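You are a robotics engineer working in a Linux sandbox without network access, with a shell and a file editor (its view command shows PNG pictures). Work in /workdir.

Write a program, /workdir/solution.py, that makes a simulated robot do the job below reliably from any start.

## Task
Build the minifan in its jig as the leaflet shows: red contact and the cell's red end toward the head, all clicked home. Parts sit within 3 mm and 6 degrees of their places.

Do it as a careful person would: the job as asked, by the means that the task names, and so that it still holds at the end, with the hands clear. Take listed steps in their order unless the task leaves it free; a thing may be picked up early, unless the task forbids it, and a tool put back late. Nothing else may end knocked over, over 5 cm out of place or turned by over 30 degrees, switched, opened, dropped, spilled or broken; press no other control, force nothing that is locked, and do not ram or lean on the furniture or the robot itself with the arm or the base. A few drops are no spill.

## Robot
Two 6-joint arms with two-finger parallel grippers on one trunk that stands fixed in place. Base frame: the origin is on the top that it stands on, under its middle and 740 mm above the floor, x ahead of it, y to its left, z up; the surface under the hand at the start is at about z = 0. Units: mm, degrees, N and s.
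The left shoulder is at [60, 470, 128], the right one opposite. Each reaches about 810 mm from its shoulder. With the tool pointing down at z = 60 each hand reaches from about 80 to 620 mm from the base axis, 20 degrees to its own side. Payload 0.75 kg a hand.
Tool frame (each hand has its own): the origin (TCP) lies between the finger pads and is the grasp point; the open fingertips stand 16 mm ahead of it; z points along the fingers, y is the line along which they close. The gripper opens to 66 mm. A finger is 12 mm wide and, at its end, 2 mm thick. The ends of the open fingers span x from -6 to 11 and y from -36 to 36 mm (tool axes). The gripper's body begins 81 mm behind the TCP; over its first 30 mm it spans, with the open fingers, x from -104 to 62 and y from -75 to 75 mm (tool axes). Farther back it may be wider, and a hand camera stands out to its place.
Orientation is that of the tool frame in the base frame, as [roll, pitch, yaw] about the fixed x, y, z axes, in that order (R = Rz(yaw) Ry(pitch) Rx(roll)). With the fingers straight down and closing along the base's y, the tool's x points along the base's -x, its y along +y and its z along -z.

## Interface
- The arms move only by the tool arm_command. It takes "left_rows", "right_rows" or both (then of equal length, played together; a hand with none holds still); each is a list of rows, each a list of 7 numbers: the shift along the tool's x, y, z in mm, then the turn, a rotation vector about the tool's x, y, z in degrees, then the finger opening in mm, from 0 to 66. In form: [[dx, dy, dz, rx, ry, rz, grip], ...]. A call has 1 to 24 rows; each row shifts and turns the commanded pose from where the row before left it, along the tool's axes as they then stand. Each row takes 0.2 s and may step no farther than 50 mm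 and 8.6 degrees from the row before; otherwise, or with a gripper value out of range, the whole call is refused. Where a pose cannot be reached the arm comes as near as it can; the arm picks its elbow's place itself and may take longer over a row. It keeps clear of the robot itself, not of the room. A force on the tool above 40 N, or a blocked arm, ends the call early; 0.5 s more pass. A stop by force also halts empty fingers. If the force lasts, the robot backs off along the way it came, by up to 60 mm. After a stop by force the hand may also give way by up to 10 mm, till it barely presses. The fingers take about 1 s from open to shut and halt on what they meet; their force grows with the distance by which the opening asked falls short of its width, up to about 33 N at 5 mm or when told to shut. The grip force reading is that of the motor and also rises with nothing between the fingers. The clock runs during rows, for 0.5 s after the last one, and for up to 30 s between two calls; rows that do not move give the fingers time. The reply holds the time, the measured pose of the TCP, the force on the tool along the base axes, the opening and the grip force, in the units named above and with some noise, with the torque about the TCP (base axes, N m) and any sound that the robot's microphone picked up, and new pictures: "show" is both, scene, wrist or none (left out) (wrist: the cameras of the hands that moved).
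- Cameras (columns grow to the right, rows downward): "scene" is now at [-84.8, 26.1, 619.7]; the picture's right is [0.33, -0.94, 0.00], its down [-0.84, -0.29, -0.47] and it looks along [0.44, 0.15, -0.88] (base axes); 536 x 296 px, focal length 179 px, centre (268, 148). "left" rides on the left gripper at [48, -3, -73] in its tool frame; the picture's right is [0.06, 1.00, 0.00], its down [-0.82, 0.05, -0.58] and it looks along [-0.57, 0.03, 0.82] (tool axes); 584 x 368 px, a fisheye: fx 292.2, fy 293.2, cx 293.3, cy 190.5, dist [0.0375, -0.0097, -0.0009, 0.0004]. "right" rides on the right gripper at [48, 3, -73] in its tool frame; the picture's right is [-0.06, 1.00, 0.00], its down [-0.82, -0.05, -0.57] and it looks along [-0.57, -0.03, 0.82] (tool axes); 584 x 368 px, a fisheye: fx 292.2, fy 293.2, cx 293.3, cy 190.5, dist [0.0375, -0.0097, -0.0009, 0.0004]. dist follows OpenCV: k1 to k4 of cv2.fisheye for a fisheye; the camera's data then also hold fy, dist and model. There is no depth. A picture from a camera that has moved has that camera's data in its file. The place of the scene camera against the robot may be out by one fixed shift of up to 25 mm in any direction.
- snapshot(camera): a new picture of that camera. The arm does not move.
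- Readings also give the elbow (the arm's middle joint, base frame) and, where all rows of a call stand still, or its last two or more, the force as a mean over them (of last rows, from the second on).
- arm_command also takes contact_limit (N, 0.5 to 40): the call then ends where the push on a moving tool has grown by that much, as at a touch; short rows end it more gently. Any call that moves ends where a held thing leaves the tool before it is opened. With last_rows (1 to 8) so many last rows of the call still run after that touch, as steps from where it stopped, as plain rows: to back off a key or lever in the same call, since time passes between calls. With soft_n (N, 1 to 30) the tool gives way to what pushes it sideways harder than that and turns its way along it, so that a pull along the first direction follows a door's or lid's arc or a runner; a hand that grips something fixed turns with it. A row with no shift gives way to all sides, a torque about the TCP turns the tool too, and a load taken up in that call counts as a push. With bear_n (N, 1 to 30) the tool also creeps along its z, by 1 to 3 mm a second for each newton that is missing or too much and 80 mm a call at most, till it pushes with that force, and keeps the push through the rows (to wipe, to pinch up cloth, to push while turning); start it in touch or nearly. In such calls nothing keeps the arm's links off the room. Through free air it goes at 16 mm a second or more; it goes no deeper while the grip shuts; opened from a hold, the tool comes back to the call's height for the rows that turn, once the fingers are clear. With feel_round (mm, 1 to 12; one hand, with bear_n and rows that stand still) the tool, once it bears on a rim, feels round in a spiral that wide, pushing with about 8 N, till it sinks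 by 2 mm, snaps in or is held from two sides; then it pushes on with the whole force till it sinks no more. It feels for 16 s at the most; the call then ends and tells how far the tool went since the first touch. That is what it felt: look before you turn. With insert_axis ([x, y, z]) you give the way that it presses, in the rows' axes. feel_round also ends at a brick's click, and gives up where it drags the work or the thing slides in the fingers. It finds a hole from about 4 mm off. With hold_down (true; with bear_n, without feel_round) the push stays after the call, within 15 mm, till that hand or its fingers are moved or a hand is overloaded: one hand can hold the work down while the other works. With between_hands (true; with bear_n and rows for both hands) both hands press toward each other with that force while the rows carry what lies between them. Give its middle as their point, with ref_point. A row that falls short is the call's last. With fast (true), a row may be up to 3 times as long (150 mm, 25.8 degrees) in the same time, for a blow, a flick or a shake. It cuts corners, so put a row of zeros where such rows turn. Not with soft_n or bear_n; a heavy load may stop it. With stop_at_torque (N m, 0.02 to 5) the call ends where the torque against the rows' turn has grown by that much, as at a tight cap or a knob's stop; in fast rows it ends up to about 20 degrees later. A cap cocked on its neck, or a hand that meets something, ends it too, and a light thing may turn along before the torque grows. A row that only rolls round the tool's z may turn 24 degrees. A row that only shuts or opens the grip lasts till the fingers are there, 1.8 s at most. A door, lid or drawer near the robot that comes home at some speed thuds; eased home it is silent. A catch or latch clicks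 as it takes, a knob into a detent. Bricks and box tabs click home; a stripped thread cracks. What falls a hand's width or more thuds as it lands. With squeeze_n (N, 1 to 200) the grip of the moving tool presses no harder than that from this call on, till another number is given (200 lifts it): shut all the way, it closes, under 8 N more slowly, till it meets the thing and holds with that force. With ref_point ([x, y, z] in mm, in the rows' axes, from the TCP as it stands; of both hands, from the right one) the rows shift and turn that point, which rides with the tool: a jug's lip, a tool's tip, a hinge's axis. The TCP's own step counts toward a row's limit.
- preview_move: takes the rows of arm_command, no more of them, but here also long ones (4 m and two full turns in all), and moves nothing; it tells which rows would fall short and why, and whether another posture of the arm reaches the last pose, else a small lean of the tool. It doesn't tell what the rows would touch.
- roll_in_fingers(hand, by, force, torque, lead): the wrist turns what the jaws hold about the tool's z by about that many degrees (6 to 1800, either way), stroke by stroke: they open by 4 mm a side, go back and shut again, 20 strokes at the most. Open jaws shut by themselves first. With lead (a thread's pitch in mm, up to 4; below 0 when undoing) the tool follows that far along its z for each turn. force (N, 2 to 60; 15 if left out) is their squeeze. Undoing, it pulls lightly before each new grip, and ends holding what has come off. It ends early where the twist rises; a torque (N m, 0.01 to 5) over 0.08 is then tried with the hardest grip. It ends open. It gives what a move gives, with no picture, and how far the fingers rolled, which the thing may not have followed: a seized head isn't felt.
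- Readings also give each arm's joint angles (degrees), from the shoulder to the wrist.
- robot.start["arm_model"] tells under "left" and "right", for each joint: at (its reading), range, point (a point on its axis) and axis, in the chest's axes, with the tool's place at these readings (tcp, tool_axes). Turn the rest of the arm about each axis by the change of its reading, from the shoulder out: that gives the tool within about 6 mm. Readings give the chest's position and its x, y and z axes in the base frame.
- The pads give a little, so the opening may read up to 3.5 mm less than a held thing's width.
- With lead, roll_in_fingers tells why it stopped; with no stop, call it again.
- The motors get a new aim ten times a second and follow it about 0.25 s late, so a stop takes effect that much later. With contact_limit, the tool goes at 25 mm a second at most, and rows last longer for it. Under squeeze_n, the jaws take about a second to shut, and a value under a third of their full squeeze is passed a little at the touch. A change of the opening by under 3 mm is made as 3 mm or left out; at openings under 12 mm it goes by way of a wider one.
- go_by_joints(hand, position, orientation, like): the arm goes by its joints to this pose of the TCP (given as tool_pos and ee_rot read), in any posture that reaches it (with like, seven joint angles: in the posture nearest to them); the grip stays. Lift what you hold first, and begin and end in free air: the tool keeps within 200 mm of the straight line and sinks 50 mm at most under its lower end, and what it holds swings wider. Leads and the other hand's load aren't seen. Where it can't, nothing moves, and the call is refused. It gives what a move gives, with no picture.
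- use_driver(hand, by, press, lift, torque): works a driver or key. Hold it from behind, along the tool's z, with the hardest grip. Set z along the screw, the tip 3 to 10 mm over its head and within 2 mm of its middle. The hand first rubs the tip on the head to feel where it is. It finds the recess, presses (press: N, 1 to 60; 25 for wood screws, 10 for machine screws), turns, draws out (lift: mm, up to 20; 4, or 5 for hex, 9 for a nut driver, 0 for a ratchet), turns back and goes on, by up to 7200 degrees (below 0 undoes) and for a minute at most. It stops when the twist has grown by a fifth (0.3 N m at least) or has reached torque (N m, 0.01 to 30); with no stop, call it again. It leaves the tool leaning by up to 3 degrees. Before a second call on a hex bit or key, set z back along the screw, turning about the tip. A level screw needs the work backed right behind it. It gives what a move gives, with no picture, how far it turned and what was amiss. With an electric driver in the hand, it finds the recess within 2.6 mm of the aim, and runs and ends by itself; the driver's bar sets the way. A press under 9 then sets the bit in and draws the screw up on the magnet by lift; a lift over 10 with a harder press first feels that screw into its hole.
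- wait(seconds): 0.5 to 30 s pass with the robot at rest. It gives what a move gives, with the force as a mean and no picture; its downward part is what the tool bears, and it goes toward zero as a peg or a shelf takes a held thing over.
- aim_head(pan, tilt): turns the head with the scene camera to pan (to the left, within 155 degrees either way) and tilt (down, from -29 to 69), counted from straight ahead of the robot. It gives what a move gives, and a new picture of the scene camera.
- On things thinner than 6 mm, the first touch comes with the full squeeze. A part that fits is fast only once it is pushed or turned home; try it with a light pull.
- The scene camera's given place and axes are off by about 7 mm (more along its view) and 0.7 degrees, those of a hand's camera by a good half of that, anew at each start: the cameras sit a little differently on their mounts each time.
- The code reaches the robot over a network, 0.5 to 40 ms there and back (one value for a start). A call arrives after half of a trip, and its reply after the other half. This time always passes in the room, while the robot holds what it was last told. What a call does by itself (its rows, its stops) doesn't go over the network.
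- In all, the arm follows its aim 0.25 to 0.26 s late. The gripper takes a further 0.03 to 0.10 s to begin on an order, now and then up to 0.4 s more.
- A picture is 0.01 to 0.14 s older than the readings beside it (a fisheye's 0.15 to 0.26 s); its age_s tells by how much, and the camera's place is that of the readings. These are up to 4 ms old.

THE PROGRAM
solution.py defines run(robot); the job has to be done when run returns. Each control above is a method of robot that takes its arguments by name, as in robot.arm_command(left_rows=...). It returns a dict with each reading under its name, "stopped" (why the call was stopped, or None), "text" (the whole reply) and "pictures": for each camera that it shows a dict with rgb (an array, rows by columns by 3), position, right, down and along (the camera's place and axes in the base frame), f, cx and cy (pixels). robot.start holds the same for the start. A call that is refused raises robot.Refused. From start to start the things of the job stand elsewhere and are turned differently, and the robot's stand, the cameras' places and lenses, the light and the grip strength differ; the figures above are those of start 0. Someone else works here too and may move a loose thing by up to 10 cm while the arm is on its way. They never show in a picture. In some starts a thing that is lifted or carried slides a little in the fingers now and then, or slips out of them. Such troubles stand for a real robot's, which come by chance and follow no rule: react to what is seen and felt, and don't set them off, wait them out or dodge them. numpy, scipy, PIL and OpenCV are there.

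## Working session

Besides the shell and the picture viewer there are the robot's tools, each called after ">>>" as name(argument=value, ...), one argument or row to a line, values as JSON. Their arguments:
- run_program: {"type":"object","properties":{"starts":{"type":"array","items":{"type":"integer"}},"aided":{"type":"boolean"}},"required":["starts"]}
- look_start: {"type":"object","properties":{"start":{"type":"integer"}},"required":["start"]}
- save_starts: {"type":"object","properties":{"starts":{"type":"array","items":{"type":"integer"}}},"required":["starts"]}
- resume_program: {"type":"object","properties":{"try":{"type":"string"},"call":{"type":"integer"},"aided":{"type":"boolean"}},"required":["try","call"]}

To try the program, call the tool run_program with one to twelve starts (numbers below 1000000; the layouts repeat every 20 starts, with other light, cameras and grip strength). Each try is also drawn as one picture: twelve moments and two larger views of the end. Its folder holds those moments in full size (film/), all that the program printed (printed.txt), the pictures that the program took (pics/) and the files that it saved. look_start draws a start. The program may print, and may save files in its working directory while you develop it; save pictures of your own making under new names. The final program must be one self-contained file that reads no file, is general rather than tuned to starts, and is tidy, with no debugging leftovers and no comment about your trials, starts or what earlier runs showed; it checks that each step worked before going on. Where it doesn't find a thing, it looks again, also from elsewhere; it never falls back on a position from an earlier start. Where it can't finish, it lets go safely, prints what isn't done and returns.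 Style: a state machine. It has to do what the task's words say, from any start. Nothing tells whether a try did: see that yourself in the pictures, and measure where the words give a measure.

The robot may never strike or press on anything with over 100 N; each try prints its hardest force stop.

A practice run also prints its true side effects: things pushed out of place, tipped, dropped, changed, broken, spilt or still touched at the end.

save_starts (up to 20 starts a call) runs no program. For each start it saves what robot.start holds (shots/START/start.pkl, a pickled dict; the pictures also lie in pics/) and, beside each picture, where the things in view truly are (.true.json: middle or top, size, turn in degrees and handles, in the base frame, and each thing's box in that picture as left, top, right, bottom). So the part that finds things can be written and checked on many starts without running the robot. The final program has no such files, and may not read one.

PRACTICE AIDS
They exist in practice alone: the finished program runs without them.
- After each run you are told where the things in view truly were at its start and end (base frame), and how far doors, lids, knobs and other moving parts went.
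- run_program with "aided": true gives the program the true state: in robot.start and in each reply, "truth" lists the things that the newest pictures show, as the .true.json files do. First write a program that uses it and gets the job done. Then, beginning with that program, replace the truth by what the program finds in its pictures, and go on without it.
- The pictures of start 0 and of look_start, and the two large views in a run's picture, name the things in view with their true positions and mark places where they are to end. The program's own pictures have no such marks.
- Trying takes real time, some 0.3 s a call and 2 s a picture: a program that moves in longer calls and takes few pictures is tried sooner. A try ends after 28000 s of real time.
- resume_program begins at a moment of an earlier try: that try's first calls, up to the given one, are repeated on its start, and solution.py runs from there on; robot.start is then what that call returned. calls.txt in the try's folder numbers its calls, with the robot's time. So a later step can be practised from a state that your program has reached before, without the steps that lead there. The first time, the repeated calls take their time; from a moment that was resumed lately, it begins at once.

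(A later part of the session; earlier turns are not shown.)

```bash
cd /workdir; cat src/g_task.py; cat dev/hook.py dev/exp2.py dev/show.sh build.sh dev/vs.py dev/ed.py dev/replay.py
```

```text
# ---------------------------------------------------------------- the job

CARRY_HEIGHT = 60           # clear of the tallest thing on the board
SUNK = 2.5                  # a part this near its seat is past the rim
PATIENCE = 8                # setbacks that one part may cause
HELD_DOUBT = (0.4, 0.3, 0.2, 0.3, 0.3, 0.5)
SLID_DOUBT = (3, 0.5, 3, 0.5, 6, 1)
SEATED_DOUBT = (1, 1, 1.5, 2, 2, 2)
PARKED = np.array([25.0, -25, 105, 0, 100, 25])
FIRST_LOOKOUTS = [(290, 130), (290, 280), (380, 130), (200, 130), (380, 300), (290, 0)]
LOOKOUTS = [(-130, 200), (-50, 200), (-160, 60), (-50, 320), (-200, 320), (-50, 60), (-230, 170)]


class Job:
    """The state machine: each state does one step, checks it, and returns the next state."""

    def __init__(self, robot):
        self.arms = [Arm(robot, side) for side in ("left", "right")]
        self.todo = list(KIT)
        self.places = {}        # where the parts lie or sit, in the jig's frame
        self.held = None        # the pose of the current part in the hand
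        self.arm = self.plan = None
        self.setbacks = 0

    def run(self):
        state = self.find_jig
        while state:
            try:
                state = state()
            except Stopped as reason:
                state = self.set_back(reason)

    # ---- what is known

    @property
    def part(self):
        return self.todo[0]

    @property
    def fitted(self):
        return [part for part in KIT if part not in self.todo]

    @property
    def height(self):
        """How far the held part is above its goal."""
        return (self.arm.hand @ self.held)[2, 3] - self.plan.goal[2, 3]

    def holding(self):
        return self.arm.opening == 0 and abs(self.arm.gap + 1 - self.part.width) < 3.5

    def obstacles(self):
        parts = [(part.solids, place) for part, place in self.places.items() if part is not self.part]
        return [(BOARD[1:], np.eye(4)), (SHELL, np.eye(4))] + parts

    def lose_track(self, reason):
        """Something has moved, so the places of all loose parts are in doubt."""
        for part in self.todo:
            self.places.pop(part, None)
        raise Stopped(reason)

    # ---- common moves

    def view(self):
        return View(self.arm, self.places)

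    def take_turn(self, arm):
        if self.arm not in (None, arm):
            self.park()
        self.arm = arm

    def park(self):
        self.travel(self.arm.calibration.hand(PARKED))

    def travel(self, goal):
        """Takes the hand up, across and down to a pose, clear of all that is on the board."""
        arm, last = self.arm, self.arm.hand
        least = CARRY_HEIGHT + (0 if self.held is None else self.part.grip[2])
        above = [arm.in_reach(raised(hand, max(least - apply(hand, FINGERTIP)[2], 0)))
                 for hand in (last, goal)]
        for stop in above + [goal]:
            if norm(difference(stop, last)) > 2:
                arm.move(stop)
            last = stop

    def over_goal(self, height):
        return raised(self.plan.goal @ inv(self.held), height)

    def bear(self, depth, push):
        """Lets the held part sink by up to some depth, pushing with a force if it cannot."""
        limits = np.array([0.4, 0.4, 1, 1, 1, 1])
        self.arm.nudge(self.over_goal(self.height - depth), self.held[:3, 3], 3 / limits, push)

    def look_at_held(self):
        """Measures the part in the hand; it counts as having slid only if that fits clearly better."""
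        if not self.holding():
            raise Stopped(f"the {self.part.name} has left the hand")
        view = self.view()
        sight = view.measure(self.part, self.held, HELD_DOUBT, self.fitted, held=True)
        slid = view.check(self.part, self.arm.hand @ self.held, SLID_DOUBT, CLOSE, self.held)
        if slid.share > max(sight.share + 0.12, 0.6):
            sight.place = inv(self.arm.hand) @ slid.place
        self.held = nearest_twin(self.part, sight.place, self.held)

    # ---- states

    def find_jig(self):
        for self.arm in self.arms:
            self.park()
        for arm in reversed(self.arms):
            self.take_turn(arm)
            for x, y in FIRST_LOOKOUTS:
                self.travel(inv(arm.calibration.jig) @ pose((x, y * arm.sign, 230), (180, 0, 180)))
                view = self.view()
                if view.find_fingers() and view.find_jig():
                    break
            else:
                print("The jig is not to be seen.")
                return self.give_up
        return self.find_part

    def find_part(self):
        arms = sorted(self.arms, key=lambda arm: arm is not self.arm)
        for lookouts in (LOOKOUTS[:2], LOOKOUTS[2:]):
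            for arm in arms:
                for x, y in lookouts:
                    if self.part in self.places:
                        return self.choose_grasp
                    self.take_turn(arm)
                    self.travel(arm.in_reach(pose((x, y * arm.sign, 190), (180, 0, 180))))
                    view = self.view()
                    view.measure(fitted=self.fitted, stages=COARSE)
                    view.search([part for part in self.todo if part not in self.places])
        if self.part in self.places:
            return self.choose_grasp
        print(f"The {self.part.name} is not to be seen.")
        return self.give_up

    def choose_grasp(self):
        self.plan = plan_move(self.arms, self.part, self.places[self.part], self.obstacles())
        if self.plan is None:
            print(f"The {self.part.name} is out of reach.")
            return self.give_up
        self.take_turn(self.plan.arm)
        return self.approach

    def approach(self):
        part, place = self.part, self.places[self.part]
        self.arm.opening = 66.0
        self.travel(self.arm.in_reach(raised(place @ self.plan.grasp, 65)))
        if not self.view().recognise(part, self.todo, self.fitted):
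            self.lose_track(f"the {part.name} is not where it was")
        self.places[part] = nearest_twin(part, self.places[part], place)
        shift = difference(self.places[part], place)
        return self.pick if norm(shift[:2]) < 15 and abs(shift[5]) < 15 else self.choose_grasp

    def pick(self):
        part, arm, grasp = self.part, self.arm, self.plan.grasp
        arm.opening = part.width + 14.0
        for height in (part.outline[:, 2].max() - part.grip[2] + 8, 1.5):
            goal = raised(self.places[part] @ grasp, height)
            arm.move(goal, 50)
            arm.settle(goal, FINGERTIP, 2, 3, 3)
            sight = self.view().measure(part, self.places[part], LYING_DOUBT, self.fitted)
            if sight.share < 0.45:
                self.lose_track(f"the {part.name} is not between the fingers")
            self.places[part] = nearest_twin(part, sight.place, self.places[part])
        arm.settle(self.places[part] @ grasp, FINGERTIP, 0.8, 0.8)
        arm.open(0)
        if not self.holding():
            self.lose_track(f"the fingers missed the {part.name}")
        self.held = centred(part, inv(arm.hand) @ self.places.pop(part))
        arm.move(raised(arm.hand, 12), 30)
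        return self.carry

    def carry(self):
        self.travel(self.over_goal(self.plan.mouth + 14))
        return self.align

    def align(self):
        for height, across in ((6, 1.0), (2.5, 0.5)):
            self.look_at_held()
            self.arm.settle(self.over_goal(self.plan.mouth + height), self.held[:3, 3], across, 1.5)
        return self.lower

    def lower(self):
        self.arm.snapped, push = False, 0
        while self.height > SUNK:
            before = self.height
            self.bear(min(3, before - 1), push)
            push = push + 2 if before - self.height < 0.4 else max(push - 2, 0)
            if push > 8:
                raise Stopped(f"the {self.part.name} does not go in")
        return self.press

    def press(self):
        clicks = self.part.clicks and self.plan.final
        for push in range(3, 37, 3) if clicks else (2, 4, 6):
            if not self.arm.snapped:
                self.bear(0.5, push)
        self.arm.ease()
        if clicks and not self.arm.snapped:
            raise Stopped(f"the {self.part.name} does not click")
        return self.release

    def release(self):
        arm = self.arm
        arm.open(self.part.width + 9)
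        self.held, self.places[self.part] = None, self.plan.goal
        arm.calibration.loosen()
        arm.move(raised(arm.hand, 22), 50)
        return self.verify

    def verify(self):
        part, goal = self.part, self.plan.goal
        sight = self.view().measure(part, goal, SEATED_DOUBT, self.fitted)
        if not self.plan.final:
            return self.choose_grasp
        miss = difference(nearest_twin(part, sight.place, goal), goal)
        if not part.clicks and (sight.share < 0.3 or norm(miss[:3]) > 3):
            self.lose_track(f"the {part.name} is not in its place")
        self.todo.pop(0)
        self.setbacks = 0
        return self.find_part if self.todo else self.finish

    def set_back(self, reason):
        print(f"Setback: {reason}.")
        self.setbacks += 1
        return self.recover if self.setbacks <= PATIENCE else self.give_up

    def recover(self):
        arm = self.arm
        if self.held is not None and self.holding():
            arm.move(raised(arm.hand, max(self.plan.mouth + 8 - self.height, 3)), 30)
            return self.carry
        self.held = None
        arm.open(min(max(arm.gap + 9, 20), 66))
        return self.find_part

    def give_up(self):
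        print("Not fitted: " + ", ".join(part.name for part in self.todo) + ".")
        return None

    def finish(self):
        self.park()
        print("The minifan is built.")
        return None


def run(robot):
    Job(robot).run()


# ======================= DEV HOOK =======================
import pickle, time, traceback, functools, os
np.set_printoptions(linewidth=220, suppress=True, precision=2)
LOG = []; LINES = []; FITS = []; STATE = {'t': 0, 'call': 0, 'pic': 0, 'job': None, 'truth': None}
def say(*a):
    LINES.append('%6.1f #%d ' % (STATE['t'], STATE['call']) + ' '.join(str(x) for x in a))
def overlay(fit, zoom=2):
    im = cv2.resize(fit.rgb[:, :, ::-1], None, fx=zoom, fy=zoom, interpolation=cv2.INTER_CUBIC)
    if not hasattr(fit, 'debug'): return im
    px, n, res, w, model, seen = fit.debug; k = fit.rgb.shape[1] / model.shape[1]
    for p, l in zip(px, fit.likeness):
        q = np.rint((p + .5) * k * zoom - .5).astype(int); cv2.circle(im, tuple(map(int, q)), 1, (0, 255, 0) if l > 0.6 else (0, 0, 255), -1)
    return im
class Spy:
    def __init__(s, robot): s.robot = robot; s.start = robot.start
    def __getattr__(s, name):
        f = getattr(s.robot, name)
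        if not callable(f) or name == 'Refused': return f
        def g(**k):
            r = f(**k); STATE['t'] = r.get('t', STATE['t']); STATE['call'] += 1
            if r.get('truth'): STATE['truth'] = r['truth']
            LOG.append((name, k, {a: b for a, b in r.items() if a != 'pictures'}))
            STATE['reply'] = r
            extra = {a: b for a, b in r.items() if a not in s.start and b and a != 'truth' and 'allow' not in a and 'mean' not in a}
            if r.get('stopped') or extra: say('   !!', r.get('stopped'), extra)
            return r
        return g
_fi = Fit.__init__
def _init(self, *a, **k): _fi(self, *a, **k); FITS.append(self); del FITS[:-3]
Fit.__init__ = _init
TRUE = {'motor': 'small motor', 'rotor': 'fan rotor', 'grille': 'fan grille', 'centre cap': 'grille centre cap', 'button': 'push button', 'red contact': 'red contact plate', 'black contact': 'black contact plate', 'cell': 'battery cell'}
def truth(part):
    T = {t['name']: t for t in STATE['truth'] or []}; t = T.get(TRUE.get(part.name, part.name)); b = T.get('minifan jig board')
    if b: STATE['Y'] = b['centre'][1]
    if not t or 'Y' not in STATE: return ''
    return ' TRUE %s z%d yaw%d tilt%d' % ((np.array(t['centre'][:2]) - (447, STATE['Y'])).astype(int), t['foot_top_z'][0] - 21, t['yaw'] + 90, t['tilt'])
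_ck = View.check
def _check(self, part, place, doubt=LYING_DOUBT, *a, **k):
    s = _ck(self, part, place, doubt, *a, **k)
    if doubt is SLID_DOUBT: say('      slid? %.2f/%d' % (s.share, s.points), FITS[-1].x)
    return s
View.check = _check
_be = Job.bear
def _bear(self, depth, push):
    _be(self, depth, push); say('      bear %.1f %d' % (depth, push), 'off', difference(self.arm.hand @ self.held, self.plan.goal), 'F', self.arm.force)
Job.bear = _bear
_me = View.measure
VIEWS = []
def _measure(self, part=None, place=None, doubt=(), fitted=(), held=False, stages=CLOSE):
    import copy
    arm = self.arm; h0 = arm.hand
    VIEWS.append(dict(call=STATE['call'], side=arm.side, q=arm.q.copy(), gap=arm.gap, camera=arm.camera.copy(), state=arm.calibration.state.copy(), cover=arm.calibration.cover.copy(), jig=arm.calibration.jig.copy(),
        places={p.name: T.copy() for p, T in self.places.items()}, part=part and part.name, place=place, doubt=doubt, fitted=[p.name for p in fitted], held=held, stages=stages))
    s = _me(self, part, place, doubt, fitted, held, stages); f = FITS[-1]
    first = part is not None
    t = f'   see jig {s.jig:.2f}/{f.support(range(first, f.trusted))[0]} dhand {difference(arm.hand @ pose(FINGERTIP), h0 @ pose(FINGERTIP))}'
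    if part: t += f' {part.name} {s.share:.2f}/{s.points} d {f.x[9:]} at {untwist((arm.hand if held else np.eye(4)) @ s.place)}'
    if part: t += truth(part)
    say(t); cv2.imwrite('v%04d.jpg' % STATE['call'], overlay(f), [cv2.IMWRITE_JPEG_QUALITY, 80])
    return s
View.measure = _measure
_se = View.search
def _search(self, parts):
    _se(self, parts); say('   search', {p.name: (self.places[p][:2, 3].round(1).tolist(), round(yaw_of(self.places[p]))) for p in parts if p in self.places})
View.search = _search
_st = Arm.settle
def _settle(self, goal, pivot, *a, **k):
    c = STATE['call']; m0 = difference(goal @ pose(pivot), self.hand @ pose(pivot)); ok = _st(self, goal, pivot, *a, **k)
    say('   settle', ok, STATE['call'] - c, m0, '->', difference(goal @ pose(pivot), self.hand @ pose(pivot))); return ok
Arm.settle = _settle
_mv = Arm.move
def _move(self, goal, *a, **k):
    _mv(self, goal, *a, **k); say('   move', self.side, apply(goal, FINGERTIP), 'miss', difference(goal, self.hand), 'q', self.q.round(0))
Arm.move = _move
def _run(self):
    state = self.find_jig; STATE['job'] = self
    while state:
        say(state.__name__, self.todo[0].name if self.todo else '')
        try: state = state()
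        except Stopped as reason:
            say('STOPPED', reason); state = self.set_back(reason)
Job.run = _run
def run(robot):
    try: Job(Spy(robot)).run()
    except Exception: say(traceback.format_exc()); print('CRASH')
    finally:
        open('log.txt', 'w').write('\n'.join(LINES) + '\n'); pickle.dump((LOG, VIEWS, {k: v for k, v in robot.start.items() if k != 'pictures'}), open('log.pkl', 'wb'))
def press(self):
    clicks = self.part.clicks and self.plan.final
    for push in range(3, 37, 3) if clicks else range(3, 25 if self.plan.final else 7, 3):
        if not self.arm.snapped:
            self.bear(0.5, push)
    self.arm.ease()
    if clicks and not self.arm.snapped:
        raise Stopped(f"the {self.part.name} does not click")
    return self.release
Job.press = press
#!/bin/bash
# show.sh run part  -> log lines of this part's states
awk -v p="$2" '{ if ($3 ~ /^[a-z_]+$/ && substr($0, index($0,$3)-2, 1) != " ") { n=$0; sub(/^ *[0-9.]+ #[0-9]+ [a-z_]+ /,"",n); on = (n==p) } if (on) print }' /workdir/runs/$1/log.txt | cut -c1-200
#!/bin/bash
# usage: build.sh            -> final solution.py
#        build.sh dev [x.py] -> with logging hook (and an experiment file)
cd /workdir
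cat src/[a-z]_*.py > solution.py
if [ "$1" = dev ]; then cat dev/hook.py >> solution.py; shift; for f in "$@"; do cat $f >> solution.py; done; fi
python3 -c "import ast;ast.parse(open('solution.py').read())" && wc -l solution.py
import sys,cv2; from sheet import sheet
run=sys.argv[1]; crop=sys.argv[2]; ids=sys.argv[3:]
ims=[cv2.imread(f'/workdir/runs/{run}/v{int(i):04d}.jpg') for i in ids]
if crop=='c': ims=[i[150:600,350:850] for i in ims]; cols=3; sc=1
elif crop=='z': ims=[i[300:560,450:730] for i in ims]; cols=3; sc=1.7
else: cols=2; sc=0.65
sheet(ims,cols,'/workdir/pics/a.png',sc,ids)
def sub(f,a,b):
    f='/workdir/'+f; s=open(f).read(); assert s.count(a)==1,(f,a,s.count(a)); open(f,'w').write(s.replace(a,b))
def cut(f,a,b,new):
    f='/workdir/'+f; s=open(f).read(); i=s.index(a); j=s.index(b,i) if b else len(s); open(f,'w').write(s[:i]+new+s[j:])
from lib import *
import json,os
class Run:
    def __init__(s,run):
        s.dir=f'/workdir/runs/{run}'; s.log,s.views,s.start=pickle.load(open(s.dir+'/log.pkl','rb'))
        files=sorted(int(os.path.basename(f).split('_')[0]) for f in glob.glob(s.dir+'/pics/*t.png')); files=[f for f in files if f]
        s.num=dict(zip([i+1 for i,l in enumerate(s.log) if l[1].get('show')],files)); s.num[0]=0
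        s.start['pictures']={k:s.pic(0,k) for k in ('left','right')}
        s.arms={k:Arm(Still(s.start),k) for k in ('left','right')}
    def pic(s,call,side):
        f=f'{s.dir}/pics/{s.num[call]:03d}_{side}'; p=json.load(open(f+'.json')); p['rgb']=cv2.imread(f+'.png')[:,:,::-1].copy(); return p
    def view(s,v):
        if isinstance(v,int): v=[w for w in s.views if w['call']==v][-1]
        arm=s.arms[v['side']]; arm.q=v['q']; arm.gap=v['gap']; arm.camera=v['camera']
        arm.calibration=Calibration(arm.chain,v['jig']); arm.calibration.state=v['state'].copy(); arm.calibration.cover=v['cover'].copy()
        view=View.__new__(View); view.arm=arm; view.places={PART[k]:T for k,T in v['places'].items()}; view.rgb=s.pic(v['call'],v['side'])['rgb']; view.lens=arm.lenses[1]
        return view,v
    def truth(s,call):
        return {t['name']:t for t in s.log[call-1][2].get('truth',[])}
```

```bash
cd /workdir; for r in 9 4 1 13 6 3; do echo "== $r"; awk '{ if ($3 ~ /^[a-z_]+$/ && substr($0, index($0,$3)-2, 1) != " ") { n=$0; sub(/^ *[0-9.]+ #[0-9]+ [a-z_]+ /,"",n) } if ($0 ~ /bear/) last=$4" "$5; if ($0 ~ /!!|STOPPED/) print n, "|", last, "|", $0 }' runs/014_start$r/log.txt | cut -c1-170; done
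```

```text
== 9
motor clamp | 0.5 18 |  104.8 #93    !! None {'heard': 'snap'}
rotor | 0.5 21 |  145.7 #133    !! None {'heard': 'snap'}
grille | 0.5 24 |  171.5 #144 STOPPED the grille is not between the fingers
grille | 0.5 27 |  223.2 #189    !! None {'heard': 'snap'}
centre cap | 0.5 9 |  276.4 #237    !! None {'heard': 'snap'}
button | 0.5 6 |  348.3 #308    !! None {'heard': 'snap'}
switch cover | 0.5 15 |  403.3 #352    !! None {'heard': 'snap'}
red contact | 0.5 18 |  442.2 #379 STOPPED the fingers missed the red contact
red contact | 0.5 18 |  485.9 #403 STOPPED the fingers missed the red contact
black contact | 3.0 8 |  608.8 #498 STOPPED the black contact does not go in
black contact | 3.0 8 |  625.5 #518 STOPPED the black contact does not go in
black contact | 3.0 8 |  642.4 #538 STOPPED the black contact does not go in
black contact | 3.0 8 |  659.9 #559 STOPPED the black contact does not go in
black contact | 3.0 8 |  672.6 #574 STOPPED the black contact does not go in
black contact | 3.0 8 |  694.3 #601 STOPPED the black contact does not go in
black contact | 3.0 8 |  713.1 #624 STOPPED the black contact does not go in
black contact | 3.0 8 |  731.7 #647 STOPPED the black contact does not go in
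black contact | 3.0 8 |  746.5 #665 STOPPED the black contact does not go in
== 4
motor clamp | 0.5 18 |  102.5 #85    !! None {'heard': 'snap'}
rotor | 0.5 18 |  154.2 #130    !! None {'heard': 'snap'}
grille | 0.5 24 |  199.1 #174    !! None {'heard': 'snap'}
centre cap | 0.5 9 |  242.9 #218    !! None {'heard': 'snap'}
button | 0.5 6 |  319.4 #288    !! None {'heard': 'snap'}
switch cover | 0.5 18 |  384.5 #345    !! None {'heard': 'snap'}
black contact | 3.0 8 |  461.0 #425 STOPPED the black contact does not go in
black contact | 3.0 8 |  474.2 #441 STOPPED the black contact does not go in
black contact | 3.0 8 |  486.9 #456 STOPPED the black contact does not go in
black contact | 3.0 8 |  500.3 #472 STOPPED the black contact does not go in
black contact | 3.0 8 |  516.1 #491 STOPPED the black contact does not go in
black contact | 3.0 8 |  533.1 #512 STOPPED the black contact does not go in
black contact | 3.0 8 |  553.2 #537 STOPPED the black contact does not go in
black contact | 3.0 8 |  569.8 #557 STOPPED the black contact does not go in
black contact | 3.0 8 |  587.5 #579 STOPPED the black contact does not go in
== 1
motor clamp | 0.5 15 |   90.5 #78    !! None {'heard': 'snap'}
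rotor | 0.5 24 |  132.1 #120    !! None {'heard': 'snap'}
grille | 0.5 24 |  168.4 #154    !! None {'heard': 'snap'}
centre cap | 0.5 12 |  213.1 #200    !! None {'heard': 'snap'}
circuit board | 2.9 8 |  242.0 #229 STOPPED the circuit board does not go in
button | 0.5 6 |  289.0 #278    !! None {'heard': 'snap'}
switch cover | 0.5 21 |  388.0 #351    !! None {'heard': 'snap'}
black contact | 3.0 8 |  487.1 #448 STOPPED the black contact does not go in
black contact | 3.0 8 |  498.7 #462 STOPPED the black contact does not go in
black contact | 3.0 8 |  511.3 #477 STOPPED the black contact does not go in
black contact | 3.0 8 |  529.4 #500 STOPPED the black contact does not go in
battery lid | 0.5 6 |  690.6 #662    !! None {'heard': 'snap'}
== 13
motor clamp | 0.5 21 |  114.6 #107    !! None {'heard': 'snap'}
rotor | 0.5 21 |  156.8 #149    !! None {'heard': 'snap'}
grille | 0.5 24 |  200.9 #191    !! None {'heard': 'snap'}
centre cap | 0.5 12 |  246.6 #238    !! None {'heard': 'snap'}
button | 0.5 9 |  335.8 #322    !! None {'heard': 'snap'}
switch cover | 0.5 15 |  450.1 #413    !! None {'heard': 'snap'}
red contact | 3.0 8 |  484.5 #448 STOPPED the red contact does not go in
black contact | 3.0 8 |  555.6 #512 STOPPED the black contact does not go in
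black contact | 2.7 8 |  574.8 #535 STOPPED the black contact does not go in
black contact | 2.8 8 |  587.3 #550 STOPPED the black contact does not go in
black contact | 2.8 8 |  606.5 #574 STOPPED the black contact does not go in
black contact | 2.7 8 |  627.0 #599 STOPPED the black contact does not go in
black contact | 2.5 8 |  641.0 #616 STOPPED the black contact does not go in
black contact | 2.9 8 |  664.7 #646 STOPPED the black contact does not go in
black contact | 2.9 8 |  680.4 #665 STOPPED the black contact does not go in
black contact | 2.7 8 |  698.2 #687 STOPPED the black contact does not go in
== 6
motor clamp | 0.5 18 |  108.7 #96    !! None {'heard': 'snap'}
rotor | 0.5 18 |  153.2 #140    !! None {'heard': 'snap'}
grille | 0.5 21 |  211.9 #186    !! None {'heard': 'snap'}
centre cap | 0.5 6 |  258.9 #226    !! None {'heard': 'snap'}
button | 0.5 6 |  326.0 #291    !! None {'heard': 'snap'}
switch cover | 0.5 15 |  380.1 #334    !! None {'heard': 'snap'}
black contact | 3.0 8 |  459.1 #419 STOPPED the black contact does not go in
black contact | 3.0 8 |  473.3 #436 STOPPED the black contact does not go in
black contact | 3.0 8 |  485.3 #450 STOPPED the black contact does not go in
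black contact | 3.0 8 |  497.9 #465 STOPPED the black contact does not go in
black contact | 3.0 8 |  510.4 #480 STOPPED the black contact does not go in
black contact | 3.0 8 |  527.6 #501 STOPPED the black contact does not go in
black contact | 3.0 8 |  539.4 #515 STOPPED the black contact does not go in
black contact | 3.0 8 |  558.9 #539 STOPPED the black contact does not go in
black contact | 3.0 8 |  573.8 #557 STOPPED the black contact does not go in
== 3
motor clamp | 0.5 12 |   88.4 #78    !! None {'heard': 'snap'}
rotor | 0.5 15 |  101.8 #87 STOPPED the rotor is not between the fingers
rotor | 0.5 18 |  153.9 #132    !! None {'heard': 'snap'}
grille | 0.5 24 |  219.7 #183    !! None {'heard': 'snap'}
centre cap | 0.5 6 |  260.1 #224    !! None {'heard': 'snap'}
button | 0.5 6 |  329.6 #288    !! None {'heard': 'snap'}
switch cover | 0.5 18 |  436.9 #370    !! None {'heard': 'snap'}
battery lid | 3.0 8 |  654.3 #587 STOPPED the battery lid does not go in
battery lid | 0.5 6 |  669.4 #606    !! None {'heard': 'snap'}
```

```bash
cd /workdir; dev/show.sh 014_start9 "black contact" | head -120
```

```text
 554.5 #454 find_part black contact
 554.5 #454 choose_grasp black contact
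 555.9 #455    move left [-89.45   1.17  60.  ] miss [-1.1   1.24  1.43 -0.11  0.06 -0.12] q [  61.   23.   87.  -20.   62. -109.]
 565.0 #457    move left [-186.11  301.13  239.95] miss [4.84 1.01 2.74 0.42 0.45 0.08] q [ 26. -26. 106.   0.  99.  26.]
 565.0 #457 approach black contact
 574.5 #459    move right [-116.36 -204.9    76.  ] miss [ 2.28 -0.61  1.93  0.65 -0.06  0.04] q [  56.   11.  100.  -10.   62. -119.]
 575.3 #460    see jig 0.82/775 dhand [-0.31 -0.6  -0.35 -0.07  0.1   0.01] black contact 0.88/50 d [-1.4   0.16 -0.    0.    0.   -0.78] at [-117.76 -204.74   -0.      0.     -0.     -0.6 ] TRUE [-11
 575.3 #460    search {'black contact': ([-117.7, -204.8], 0)}
 575.3 #460 pick black contact
 577.3 #461    move right [-117.73 -204.77   24.9 ] miss [ 1.9  -1.01 -0.95  0.41 -0.03 -0.47] q [  56.   15.  104.  -11.   54. -117.]
 578.0 #462    settle True 1 [ 1.91 -0.97 -0.95  0.41 -0.03 -0.47] -> [-0.28  0.46 -0.15  0.2  -0.04 -0.03]
 578.8 #463    see jig 0.81/398 dhand [-0.2  -0.02  0.13  0.02 -0.01  0.2 ] black contact 0.69/66 d [ 0.31  0.05 -0.   -0.   -0.   -0.25] at [-117.43 -204.72   -0.     -0.      0.     -0.68] TRUE [-11
 579.9 #464    move right [-117.43 -204.72   12.5 ] miss [ 0.43  0.27  0.2  -0.07 -0.1  -0.34] q [  56.   16.  106.  -11.   51. -116.]
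 579.9 #464    settle True 0 [ 0.45  0.2   0.22 -0.07 -0.1  -0.34] -> [ 0.45  0.2   0.22 -0.07 -0.1  -0.34]
 580.7 #465    see jig 0.79/364 dhand [-0.03 -0.05  0.07  0.02  0.02  0.1 ] black contact 0.70/74 d [-0.14  0.05 -0.    0.   -0.    0.22] at [-117.56 -204.67   -0.     -0.      0.     -0.46] TRUE [-11
 582.3 #467    settle True 2 [ 0.44  1.03 -0.36 -0.   -0.12 -0.1 ] -> [-0.7  -0.23  0.04 -0.23  0.28  0.13]
 584.6 #469    move right [-117.33 -204.63   23.14] miss [ 1.16  0.04  1.18  0.11 -0.01  0.49] q [  56.   15.  105.  -11.   53. -115.]
 584.6 #469 carry black contact
 585.6 #470    move right [-118.5  -204.75   71.  ] miss [ 0.46  0.46  1.01 -0.31  0.04  0.14] q [  56.   11.  101.  -10.   61. -117.]
 587.5 #471    move right [-159.22   -0.     71.  ] miss [3.34 0.51 0.05 0.28 0.2  0.27] q [  71.   49.   36.  -10.   91. -110.]
 588.5 #472    move right [-159.22   -0.     34.55] miss [ 3.    0.13  3.16  0.83 -0.08 -0.44] q [  71.   50.   43.  -10.   84. -109.]
 588.5 #472 align black contact
 589.2 #473    see jig 0.84/742 dhand [-0.08  0.15 -0.31 -0.13  0.05  0.01] black contact 0.30/36 d [-0.09 -0.01  0.    0.01 -0.    0.09] at [-162.63   -0.31   19.86   -0.95    0.03    0.54] TRUE [-16
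 589.2 #473       slid? 0.95/72 [ 0.   -0.1  -0.92  0.03 -4.77 -0.4 ]
 597.1 #483    settle False 10 [ 4.24  0.21 -5.39  1.05 -4.81 -0.81] -> [-0.78 -0.57  1.52  0.45 -0.08  0.04]
 597.8 #484    see jig 0.86/805 dhand [ 0.36  0.02 -0.1  -0.1   0.06  0.01] black contact 0.57/67 d [-0.45 -0.03 -0.01 -0.01  0.17 -0.18] at [-158.8     0.54   13.97   -0.56    0.3    -0.21] TRUE [-15
 597.8 #484       slid? 0.85/68 [-0.69  0.06 -0.12 -0.02 -4.97  0.13]
 601.9 #489    settle True 5 [ 0.51 -0.53 -2.01  0.5  -5.11  0.17] -> [0.02 0.05 0.05 0.6  0.03 0.44]
 601.9 #489 lower black contact
 602.7 #490       bear 3.0 0 off [-1.01  0.06  7.76 -0.42  0.17 -0.33] F [ 2.8  9.1 -0.1]
 603.4 #491       bear 3.0 0 off [-0.58  0.09  7.4  -0.43  0.08 -0.22] F [ 2.5  8.4 -0.8]
 604.3 #492       bear 3.0 2 off [-0.47  0.61  6.82 -0.23 -0.02 -0.22] F [-0.1  0.2  1.7]
 605.0 #493       bear 3.0 0 off [-0.68  0.72  5.92 -0.23 -0.02 -0.21] F [-0.9 -1.6  2.2]
 605.8 #494       bear 3.0 0 off [-0.68  0.72  5.92 -0.23 -0.02 -0.21] F [-0.2  0.2  3.4]
 606.6 #495       bear 3.0 2 off [-0.7   0.85  5.83 -0.12 -0.31 -0.14] F [ 1.   5.5 10. ]
 607.3 #496       bear 3.0 4 off [-0.8   0.97  5.73 -0.13 -0.31 -0.04] F [-0.2  1.   8.3]
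 608.1 #497       bear 3.0 6 off [-0.92  0.99  5.72  0.05 -0.3   0.06] F [-0.8  1.  10.3]
 608.8 #498       bear 3.0 8 off [-0.93  1.01  5.72  0.04 -0.3   0.16] F [ 0.2  0.7 10.4]
 608.8 #498 STOPPED the black contact does not go in
 608.8 #498 recover black contact
 609.9 #499    move right [-159.17    0.96   27.93] miss [-0.19 -0.55  0.75 -0.03 -0.06  0.42] q [  74.   47.   51.  -20.   77. -101.]
 609.9 #499 carry black contact
 610.8 #500    move right [-159.      1.45   71.  ] miss [-0.42  0.98 -0.37 -0.01  0.17  0.16] q [  74.   46.   45.  -20.   83. -104.]
 611.8 #501    move right [-158.19   -0.04   33.92] miss [ 1.68 -3.21 -4.69 -0.26 -0.03 -0.05] q [  74.   47.   49.  -20.   78. -103.]
 611.8 #501 align black contact
 612.5 #502    see jig 0.89/842 dhand [ 0.23 -0.01 -0.17 -0.15  0.05 -0.01] black contact 0.82/65 d [ 0.05 -0.02 -0.    0.    0.03  0.05] at [-160.98    3.2    27.5     0.11    0.11    0.21] TRUE [-16
 612.5 #502       slid? 0.79/63 [-0.15 -0.07  0.12  0.01 -1.67 -0.12]
 616.8 #507    settle True 5 [  1.53  -3.2  -12.1   -0.11  -0.11  -0.21] -> [0.06 0.69 0.46 0.09 0.09 0.01]
 617.5 #508    see jig 0.90/879 dhand [-0.07  0.04  0.06 -0.09  0.1   0.05] black contact 0.96/74 d [-0.02  0.05 -0.01 -0.    0.05  0.18] at [-159.61   -0.71   14.7    -0.19    0.06    0.23] TRUE [-15
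 617.5 #508       slid? 0.93/67 [ 0.16 -0.13 -0.03  0.02  0.31 -0.3 ]
 618.6 #509    settle True 1 [ 0.16  0.71 -2.8   0.19 -0.06 -0.23] -> [ 0.38  0.13 -1.48 -0.02 -0.07 -0.13]
 618.6 #509 lower black contact
 619.3 #510       bear 3.0 0 off [-0.3  -0.39  9.34 -0.07  0.16  0.09] F [-2.2 -5.8  0.2]
 620.1 #511       bear 3.0 0 off [-0.41 -0.13  7.43 -0.16  0.16  0.16] F [-1.9 -8.3 -0.7]
 620.8 #512       bear 3.0 0 off [-0.32  0.44  7.32  0.04  0.16  0.04] F [-0.3  1.3  1.1]
 621.6 #513       bear 3.0 2 off [-0.18  0.84  6.08  0.14 -0.04  0.11] F [0.  2.9 7.6]
 622.4 #514       bear 3.0 0 off [-0.18  0.94  6.08  0.14 -0.04  0.11] F [-0.8 -1.1  5.2]
 623.1 #515       bear 3.0 2 off [-0.12  1.    5.96  0.14 -0.24  0.23] F [-0.9 -2.2  6.9]
 623.8 #516       bear 3.0 4 off [-0.21  1.13  5.89  0.33 -0.33  0.23] F [ 0.4  5.7 11.9]
 624.6 #517       bear 3.0 6 off [-0.38  1.    5.82  0.33 -0.42  0.44] F [ 1.   8.5 11.3]
 625.5 #518       bear 3.0 8 off [-0.58  0.72  5.83  0.33 -0.42  0.45] F [ 0.   3.5 10.3]
 625.5 #518 STOPPED the black contact does not go in
 625.5 #518 recover black contact
 626.4 #519    move right [-158.88    0.58   27.94] miss [-0.2  -0.69  1.44 -0.04  0.04  0.31] q [  74.   46.   52.  -21.   76. -101.]
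 626.4 #519 carry black contact
 627.4 #520    move right [-158.67    1.23   71.  ] miss [-0.74 -1.1  -0.66 -0.41  0.2   0.12] q [  74.   45.   46.  -20.   82. -104.]
 628.3 #521    move right [-158.22   -0.08   33.94] miss [ 1.83 -0.02 -5.97 -0.35  0.15  0.1 ] q [  74.   46.   51.  -20.   78. -102.]
 628.3 #521 align black contact
 629.1 #522    see jig 0.91/856 dhand [ 0.15  0.09  0.23 -0.13  0.03 -0.03] black contact 0.89/67 d [ 0.   -0.02 -0.01 -0.    0.02  0.  ] at [-160.82   -0.52   28.14    0.21    0.1    -0.21] TRUE [-15
 629.1 #522       slid? 0.86/69 [-0.4   0.    0.48 -0.03 -1.22  0.13]
 630.9 #524    settle True 2 [  1.37   0.52 -12.74  -0.21  -0.1    0.21] -> [-0.07  0.87 -1.21 -0.12 -0.22 -0.08]
 631.7 #525    see jig 0.89/873 dhand [ 0.06  0.14 -0.06 -0.03  0.04  0.02] black contact 0.96/79 d [-0.01 -0.   -0.01  0.    0.06  0.04] at [-159.35   -0.74   16.24    0.09    0.32    0.14] TRUE [-15
 631.7 #525       slid? 0.92/76 [-0.45 -0.08  0.6  -0.   -1.93 -0.05]
 637.7 #532    settle True 7 [-0.1   0.74 -4.34 -0.09 -0.32 -0.14] -> [-0.28 -0.14 -0.04 -0.06  0.1  -0.05]
 637.7 #532 lower black contact
 638.5 #533       bear 3.0 0 off [-1.07 -0.47  5.95 -0.1   0.1  -0.11] F [0.5 2.3 2.5]
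 639.2 #534       bear 3.0 0 off [-0.98 -0.3   5.76 -0.09 -0.2  -0.09] F [0.  2.5 7.4]
 640.0 #535       bear 3.0 2 off [-0.88  0.1   5.71  0.11 -0.59  0.03] F [ 0.2  2.3 10.7]
 640.9 #536       bear 3.0 4 off [-1.01  0.24  5.7   0.28 -0.58  0.23] F [-0.2  3.6 12.5]
 641.7 #537       bear 3.0 6 off [-1.18  0.45  5.53  0.18 -0.68  0.49] F [ 0.2  2.4 14.3]
 642.4 #538       bear 3.0 8 off [-1.3   0.63  5.52  0.26 -0.67  0.64] F [-1.8 -3.2 13.1]
 642.4 #538 STOPPED the black contact does not go in
 642.4 #538 recover black contact
 643.4 #539    move right [-159.64    0.53   27.97] miss [-0.42 -0.68 -0.81  0.07 -0.16  0.4 ] q [  75.   46.   52.  -21.   76. -101.]
 643.4 #539 carry black contact
 644.4 #540    move right [-159.26    1.12   71.  ] miss [-0.95 -1.19  3.13  0.36  0.18  0.13] q [  75.   46.   45.  -21.   83. -104.]
 645.5 #541    move right [-158.22   -0.06   33.96] miss [ 0.46  2.54  6.84  0.39 -0.16 -0.48] q [  74.   46.   53.  -20.   76. -102.]
 645.5 #541 align black contact
 646.2 #542    see jig 0.89/821 dhand [-0.07 -0.3  -0.04 -0.16  0.11  0.06] black contact 0.90/70 d [-0.04  0.   -0.01 -0.   -0.   -0.17] at [-160.11   -2.97   16.39   -0.55    0.27    0.28] TRUE [-15
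 646.2 #542       slid? 0.90/77 [-0.34 -0.21  0.22 -0.06 -1.24  0.51]
 648.1 #544    settle True 2 [ 0.66  2.97 -0.99  0.55 -0.27 -0.28] -> [-0.4   0.62 -1.2  -0.36  0.13  0.02]
 648.8 #545    see jig 0.89/892 dhand [ 0.03 -0.01 -0.19  0.01  0.03  0.09] black contact 0.96/76 d [ 0.06  0.04 -0.01 -0.    0.02  0.15] at [-159.07   -0.66   16.41    0.28   -0.08    0.18] TRUE [-15
 648.8 #545       slid? 0.90/76 [-0.53 -0.16  0.76  0.03 -1.46 -0.25]
 654.4 #552    settle True 7 [-0.38  0.66 -4.51 -0.28  0.08 -0.18] -> [ 0.19 -0.44  0.65  0.05  0.12 -0.18]
 654.4 #552 lower black contact
 655.4 #553       bear 3.0 0 off [-0.64  1.02  6.79  0.27 -0.03 -0.17] F [-1.2 -2.6  0.2]
 656.1 #554       bear 3.0 0 off [-0.86  0.65  5.56  0.07  0.07 -0.06] F [-2.2 -7.4  2.6]
 656.9 #555       bear 3.0 0 off [-0.86  0.74  5.46  0.07  0.07 -0.06] F [-0.8 -0.7  3.5]
 657.6 #556       bear 3.0 2 off [-0.74  1.15  5.41  0.08 -0.33  0.06] F [ 0.2  3.9 10.7]
 658.4 #557       bear 3.0 4 off [-0.82  1.2   5.44  0.07 -0.42  0.27] F [-2.6 -3.1  7.7]
 659.1 #558       bear 3.0 6 off [-0.82  1.22  5.34  0.06 -0.42  0.38] F [ 0.4  4.5 12.2]
 659.9 #559       bear 3.0 8 off [-0.93  1.29  5.24  0.15 -0.42  0.43] F [-0.4  0.1 13.2]
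 659.9 #559 STOPPED the black contact does not go in
 659.9 #559 recover black contact
 660.8 #560    move right [-159.24    1.17   27.98] miss [ 0.08  0.63  3.74 -0.   -0.08  0.07] q [  74.   46.   53.  -21.   75. -101.]
 660.8 #560 carry black contact
 661.8 #561    move right [-159.34    0.53   71.  ] miss [-1.02  0.88  1.1   0.07  0.3   0.34] q [  74.   45.   47.  -21.   82. -104.]
 662.7 #562    move right [-158.23   -0.1    33.97] miss [ 2.94 -0.07 -4.73 -0.39  0.   -0.12] q [  75.   45.   51.  -20.   77. -102.]
 662.7 #562 align black contact
 663.5 #563    see jig 0.87/796 dhand [-0.05 -0.13 -0.09 -0.09  0.06 -0.02] black contact 0.88/65 d [-0.05 -0.05 -0.   -0.   -0.   -0.03] at [-162.53   -0.1    26.9     0.19    0.16    0.13] TRUE [-16
 663.5 #563       slid? 0.85/68 [ 0.64  0.05 -0.81 -0.01  1.27  0.04]
 665.4 #565    settle True 2 [  3.08   0.1  -11.5   -0.19  -0.16  -0.13] -> [ 0.03  0.84  1.09  0.15  0.15 -0.  ]
 666.1 #566    see jig 0.89/868 dhand [-0.21  0.11  0.14 -0.06  0.04  0.05] black contact 0.96/79 d [ 0.01 -0.02 -0.01  0.    0.06  0.05] at [-159.59   -0.76   14.34   -0.2    -0.04    0.1 ] TRUE [-15
 666.1 #566       slid? 0.96/79 [-0.63 -0.    1.04  0.01 -0.93 -0.07]
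 667.2 #567    settle True 1 [ 0.14  0.76 -2.44  0.2   0.04 -0.1 ] -> [-0.07 -0.48 -1.05  0.1   0.14 -0.15]
 667.2 #567 lower black contact
 668.0 #568       bear 3.0 0 off [-0.36  0.42  6.99  0.21 -0.04 -0.08] F [-1.  -2.3  1.1]
 668.8 #569       bear 3.0 0 off [-0.41  0.9   5.9   0.12  0.16 -0.14] F [-1.4 -1.3  5.5]
 669.5 #570       bear 3.0 0 off [-0.19  1.27  5.93  0.21  0.06 -0.09] F [-2.1 -0.2  6.2]
 670.3 #571       bear 3.0 2 off [-0.31  1.66  5.84  0.21 -0.24  0.13] F [-1.6  0.4  8.7]
```

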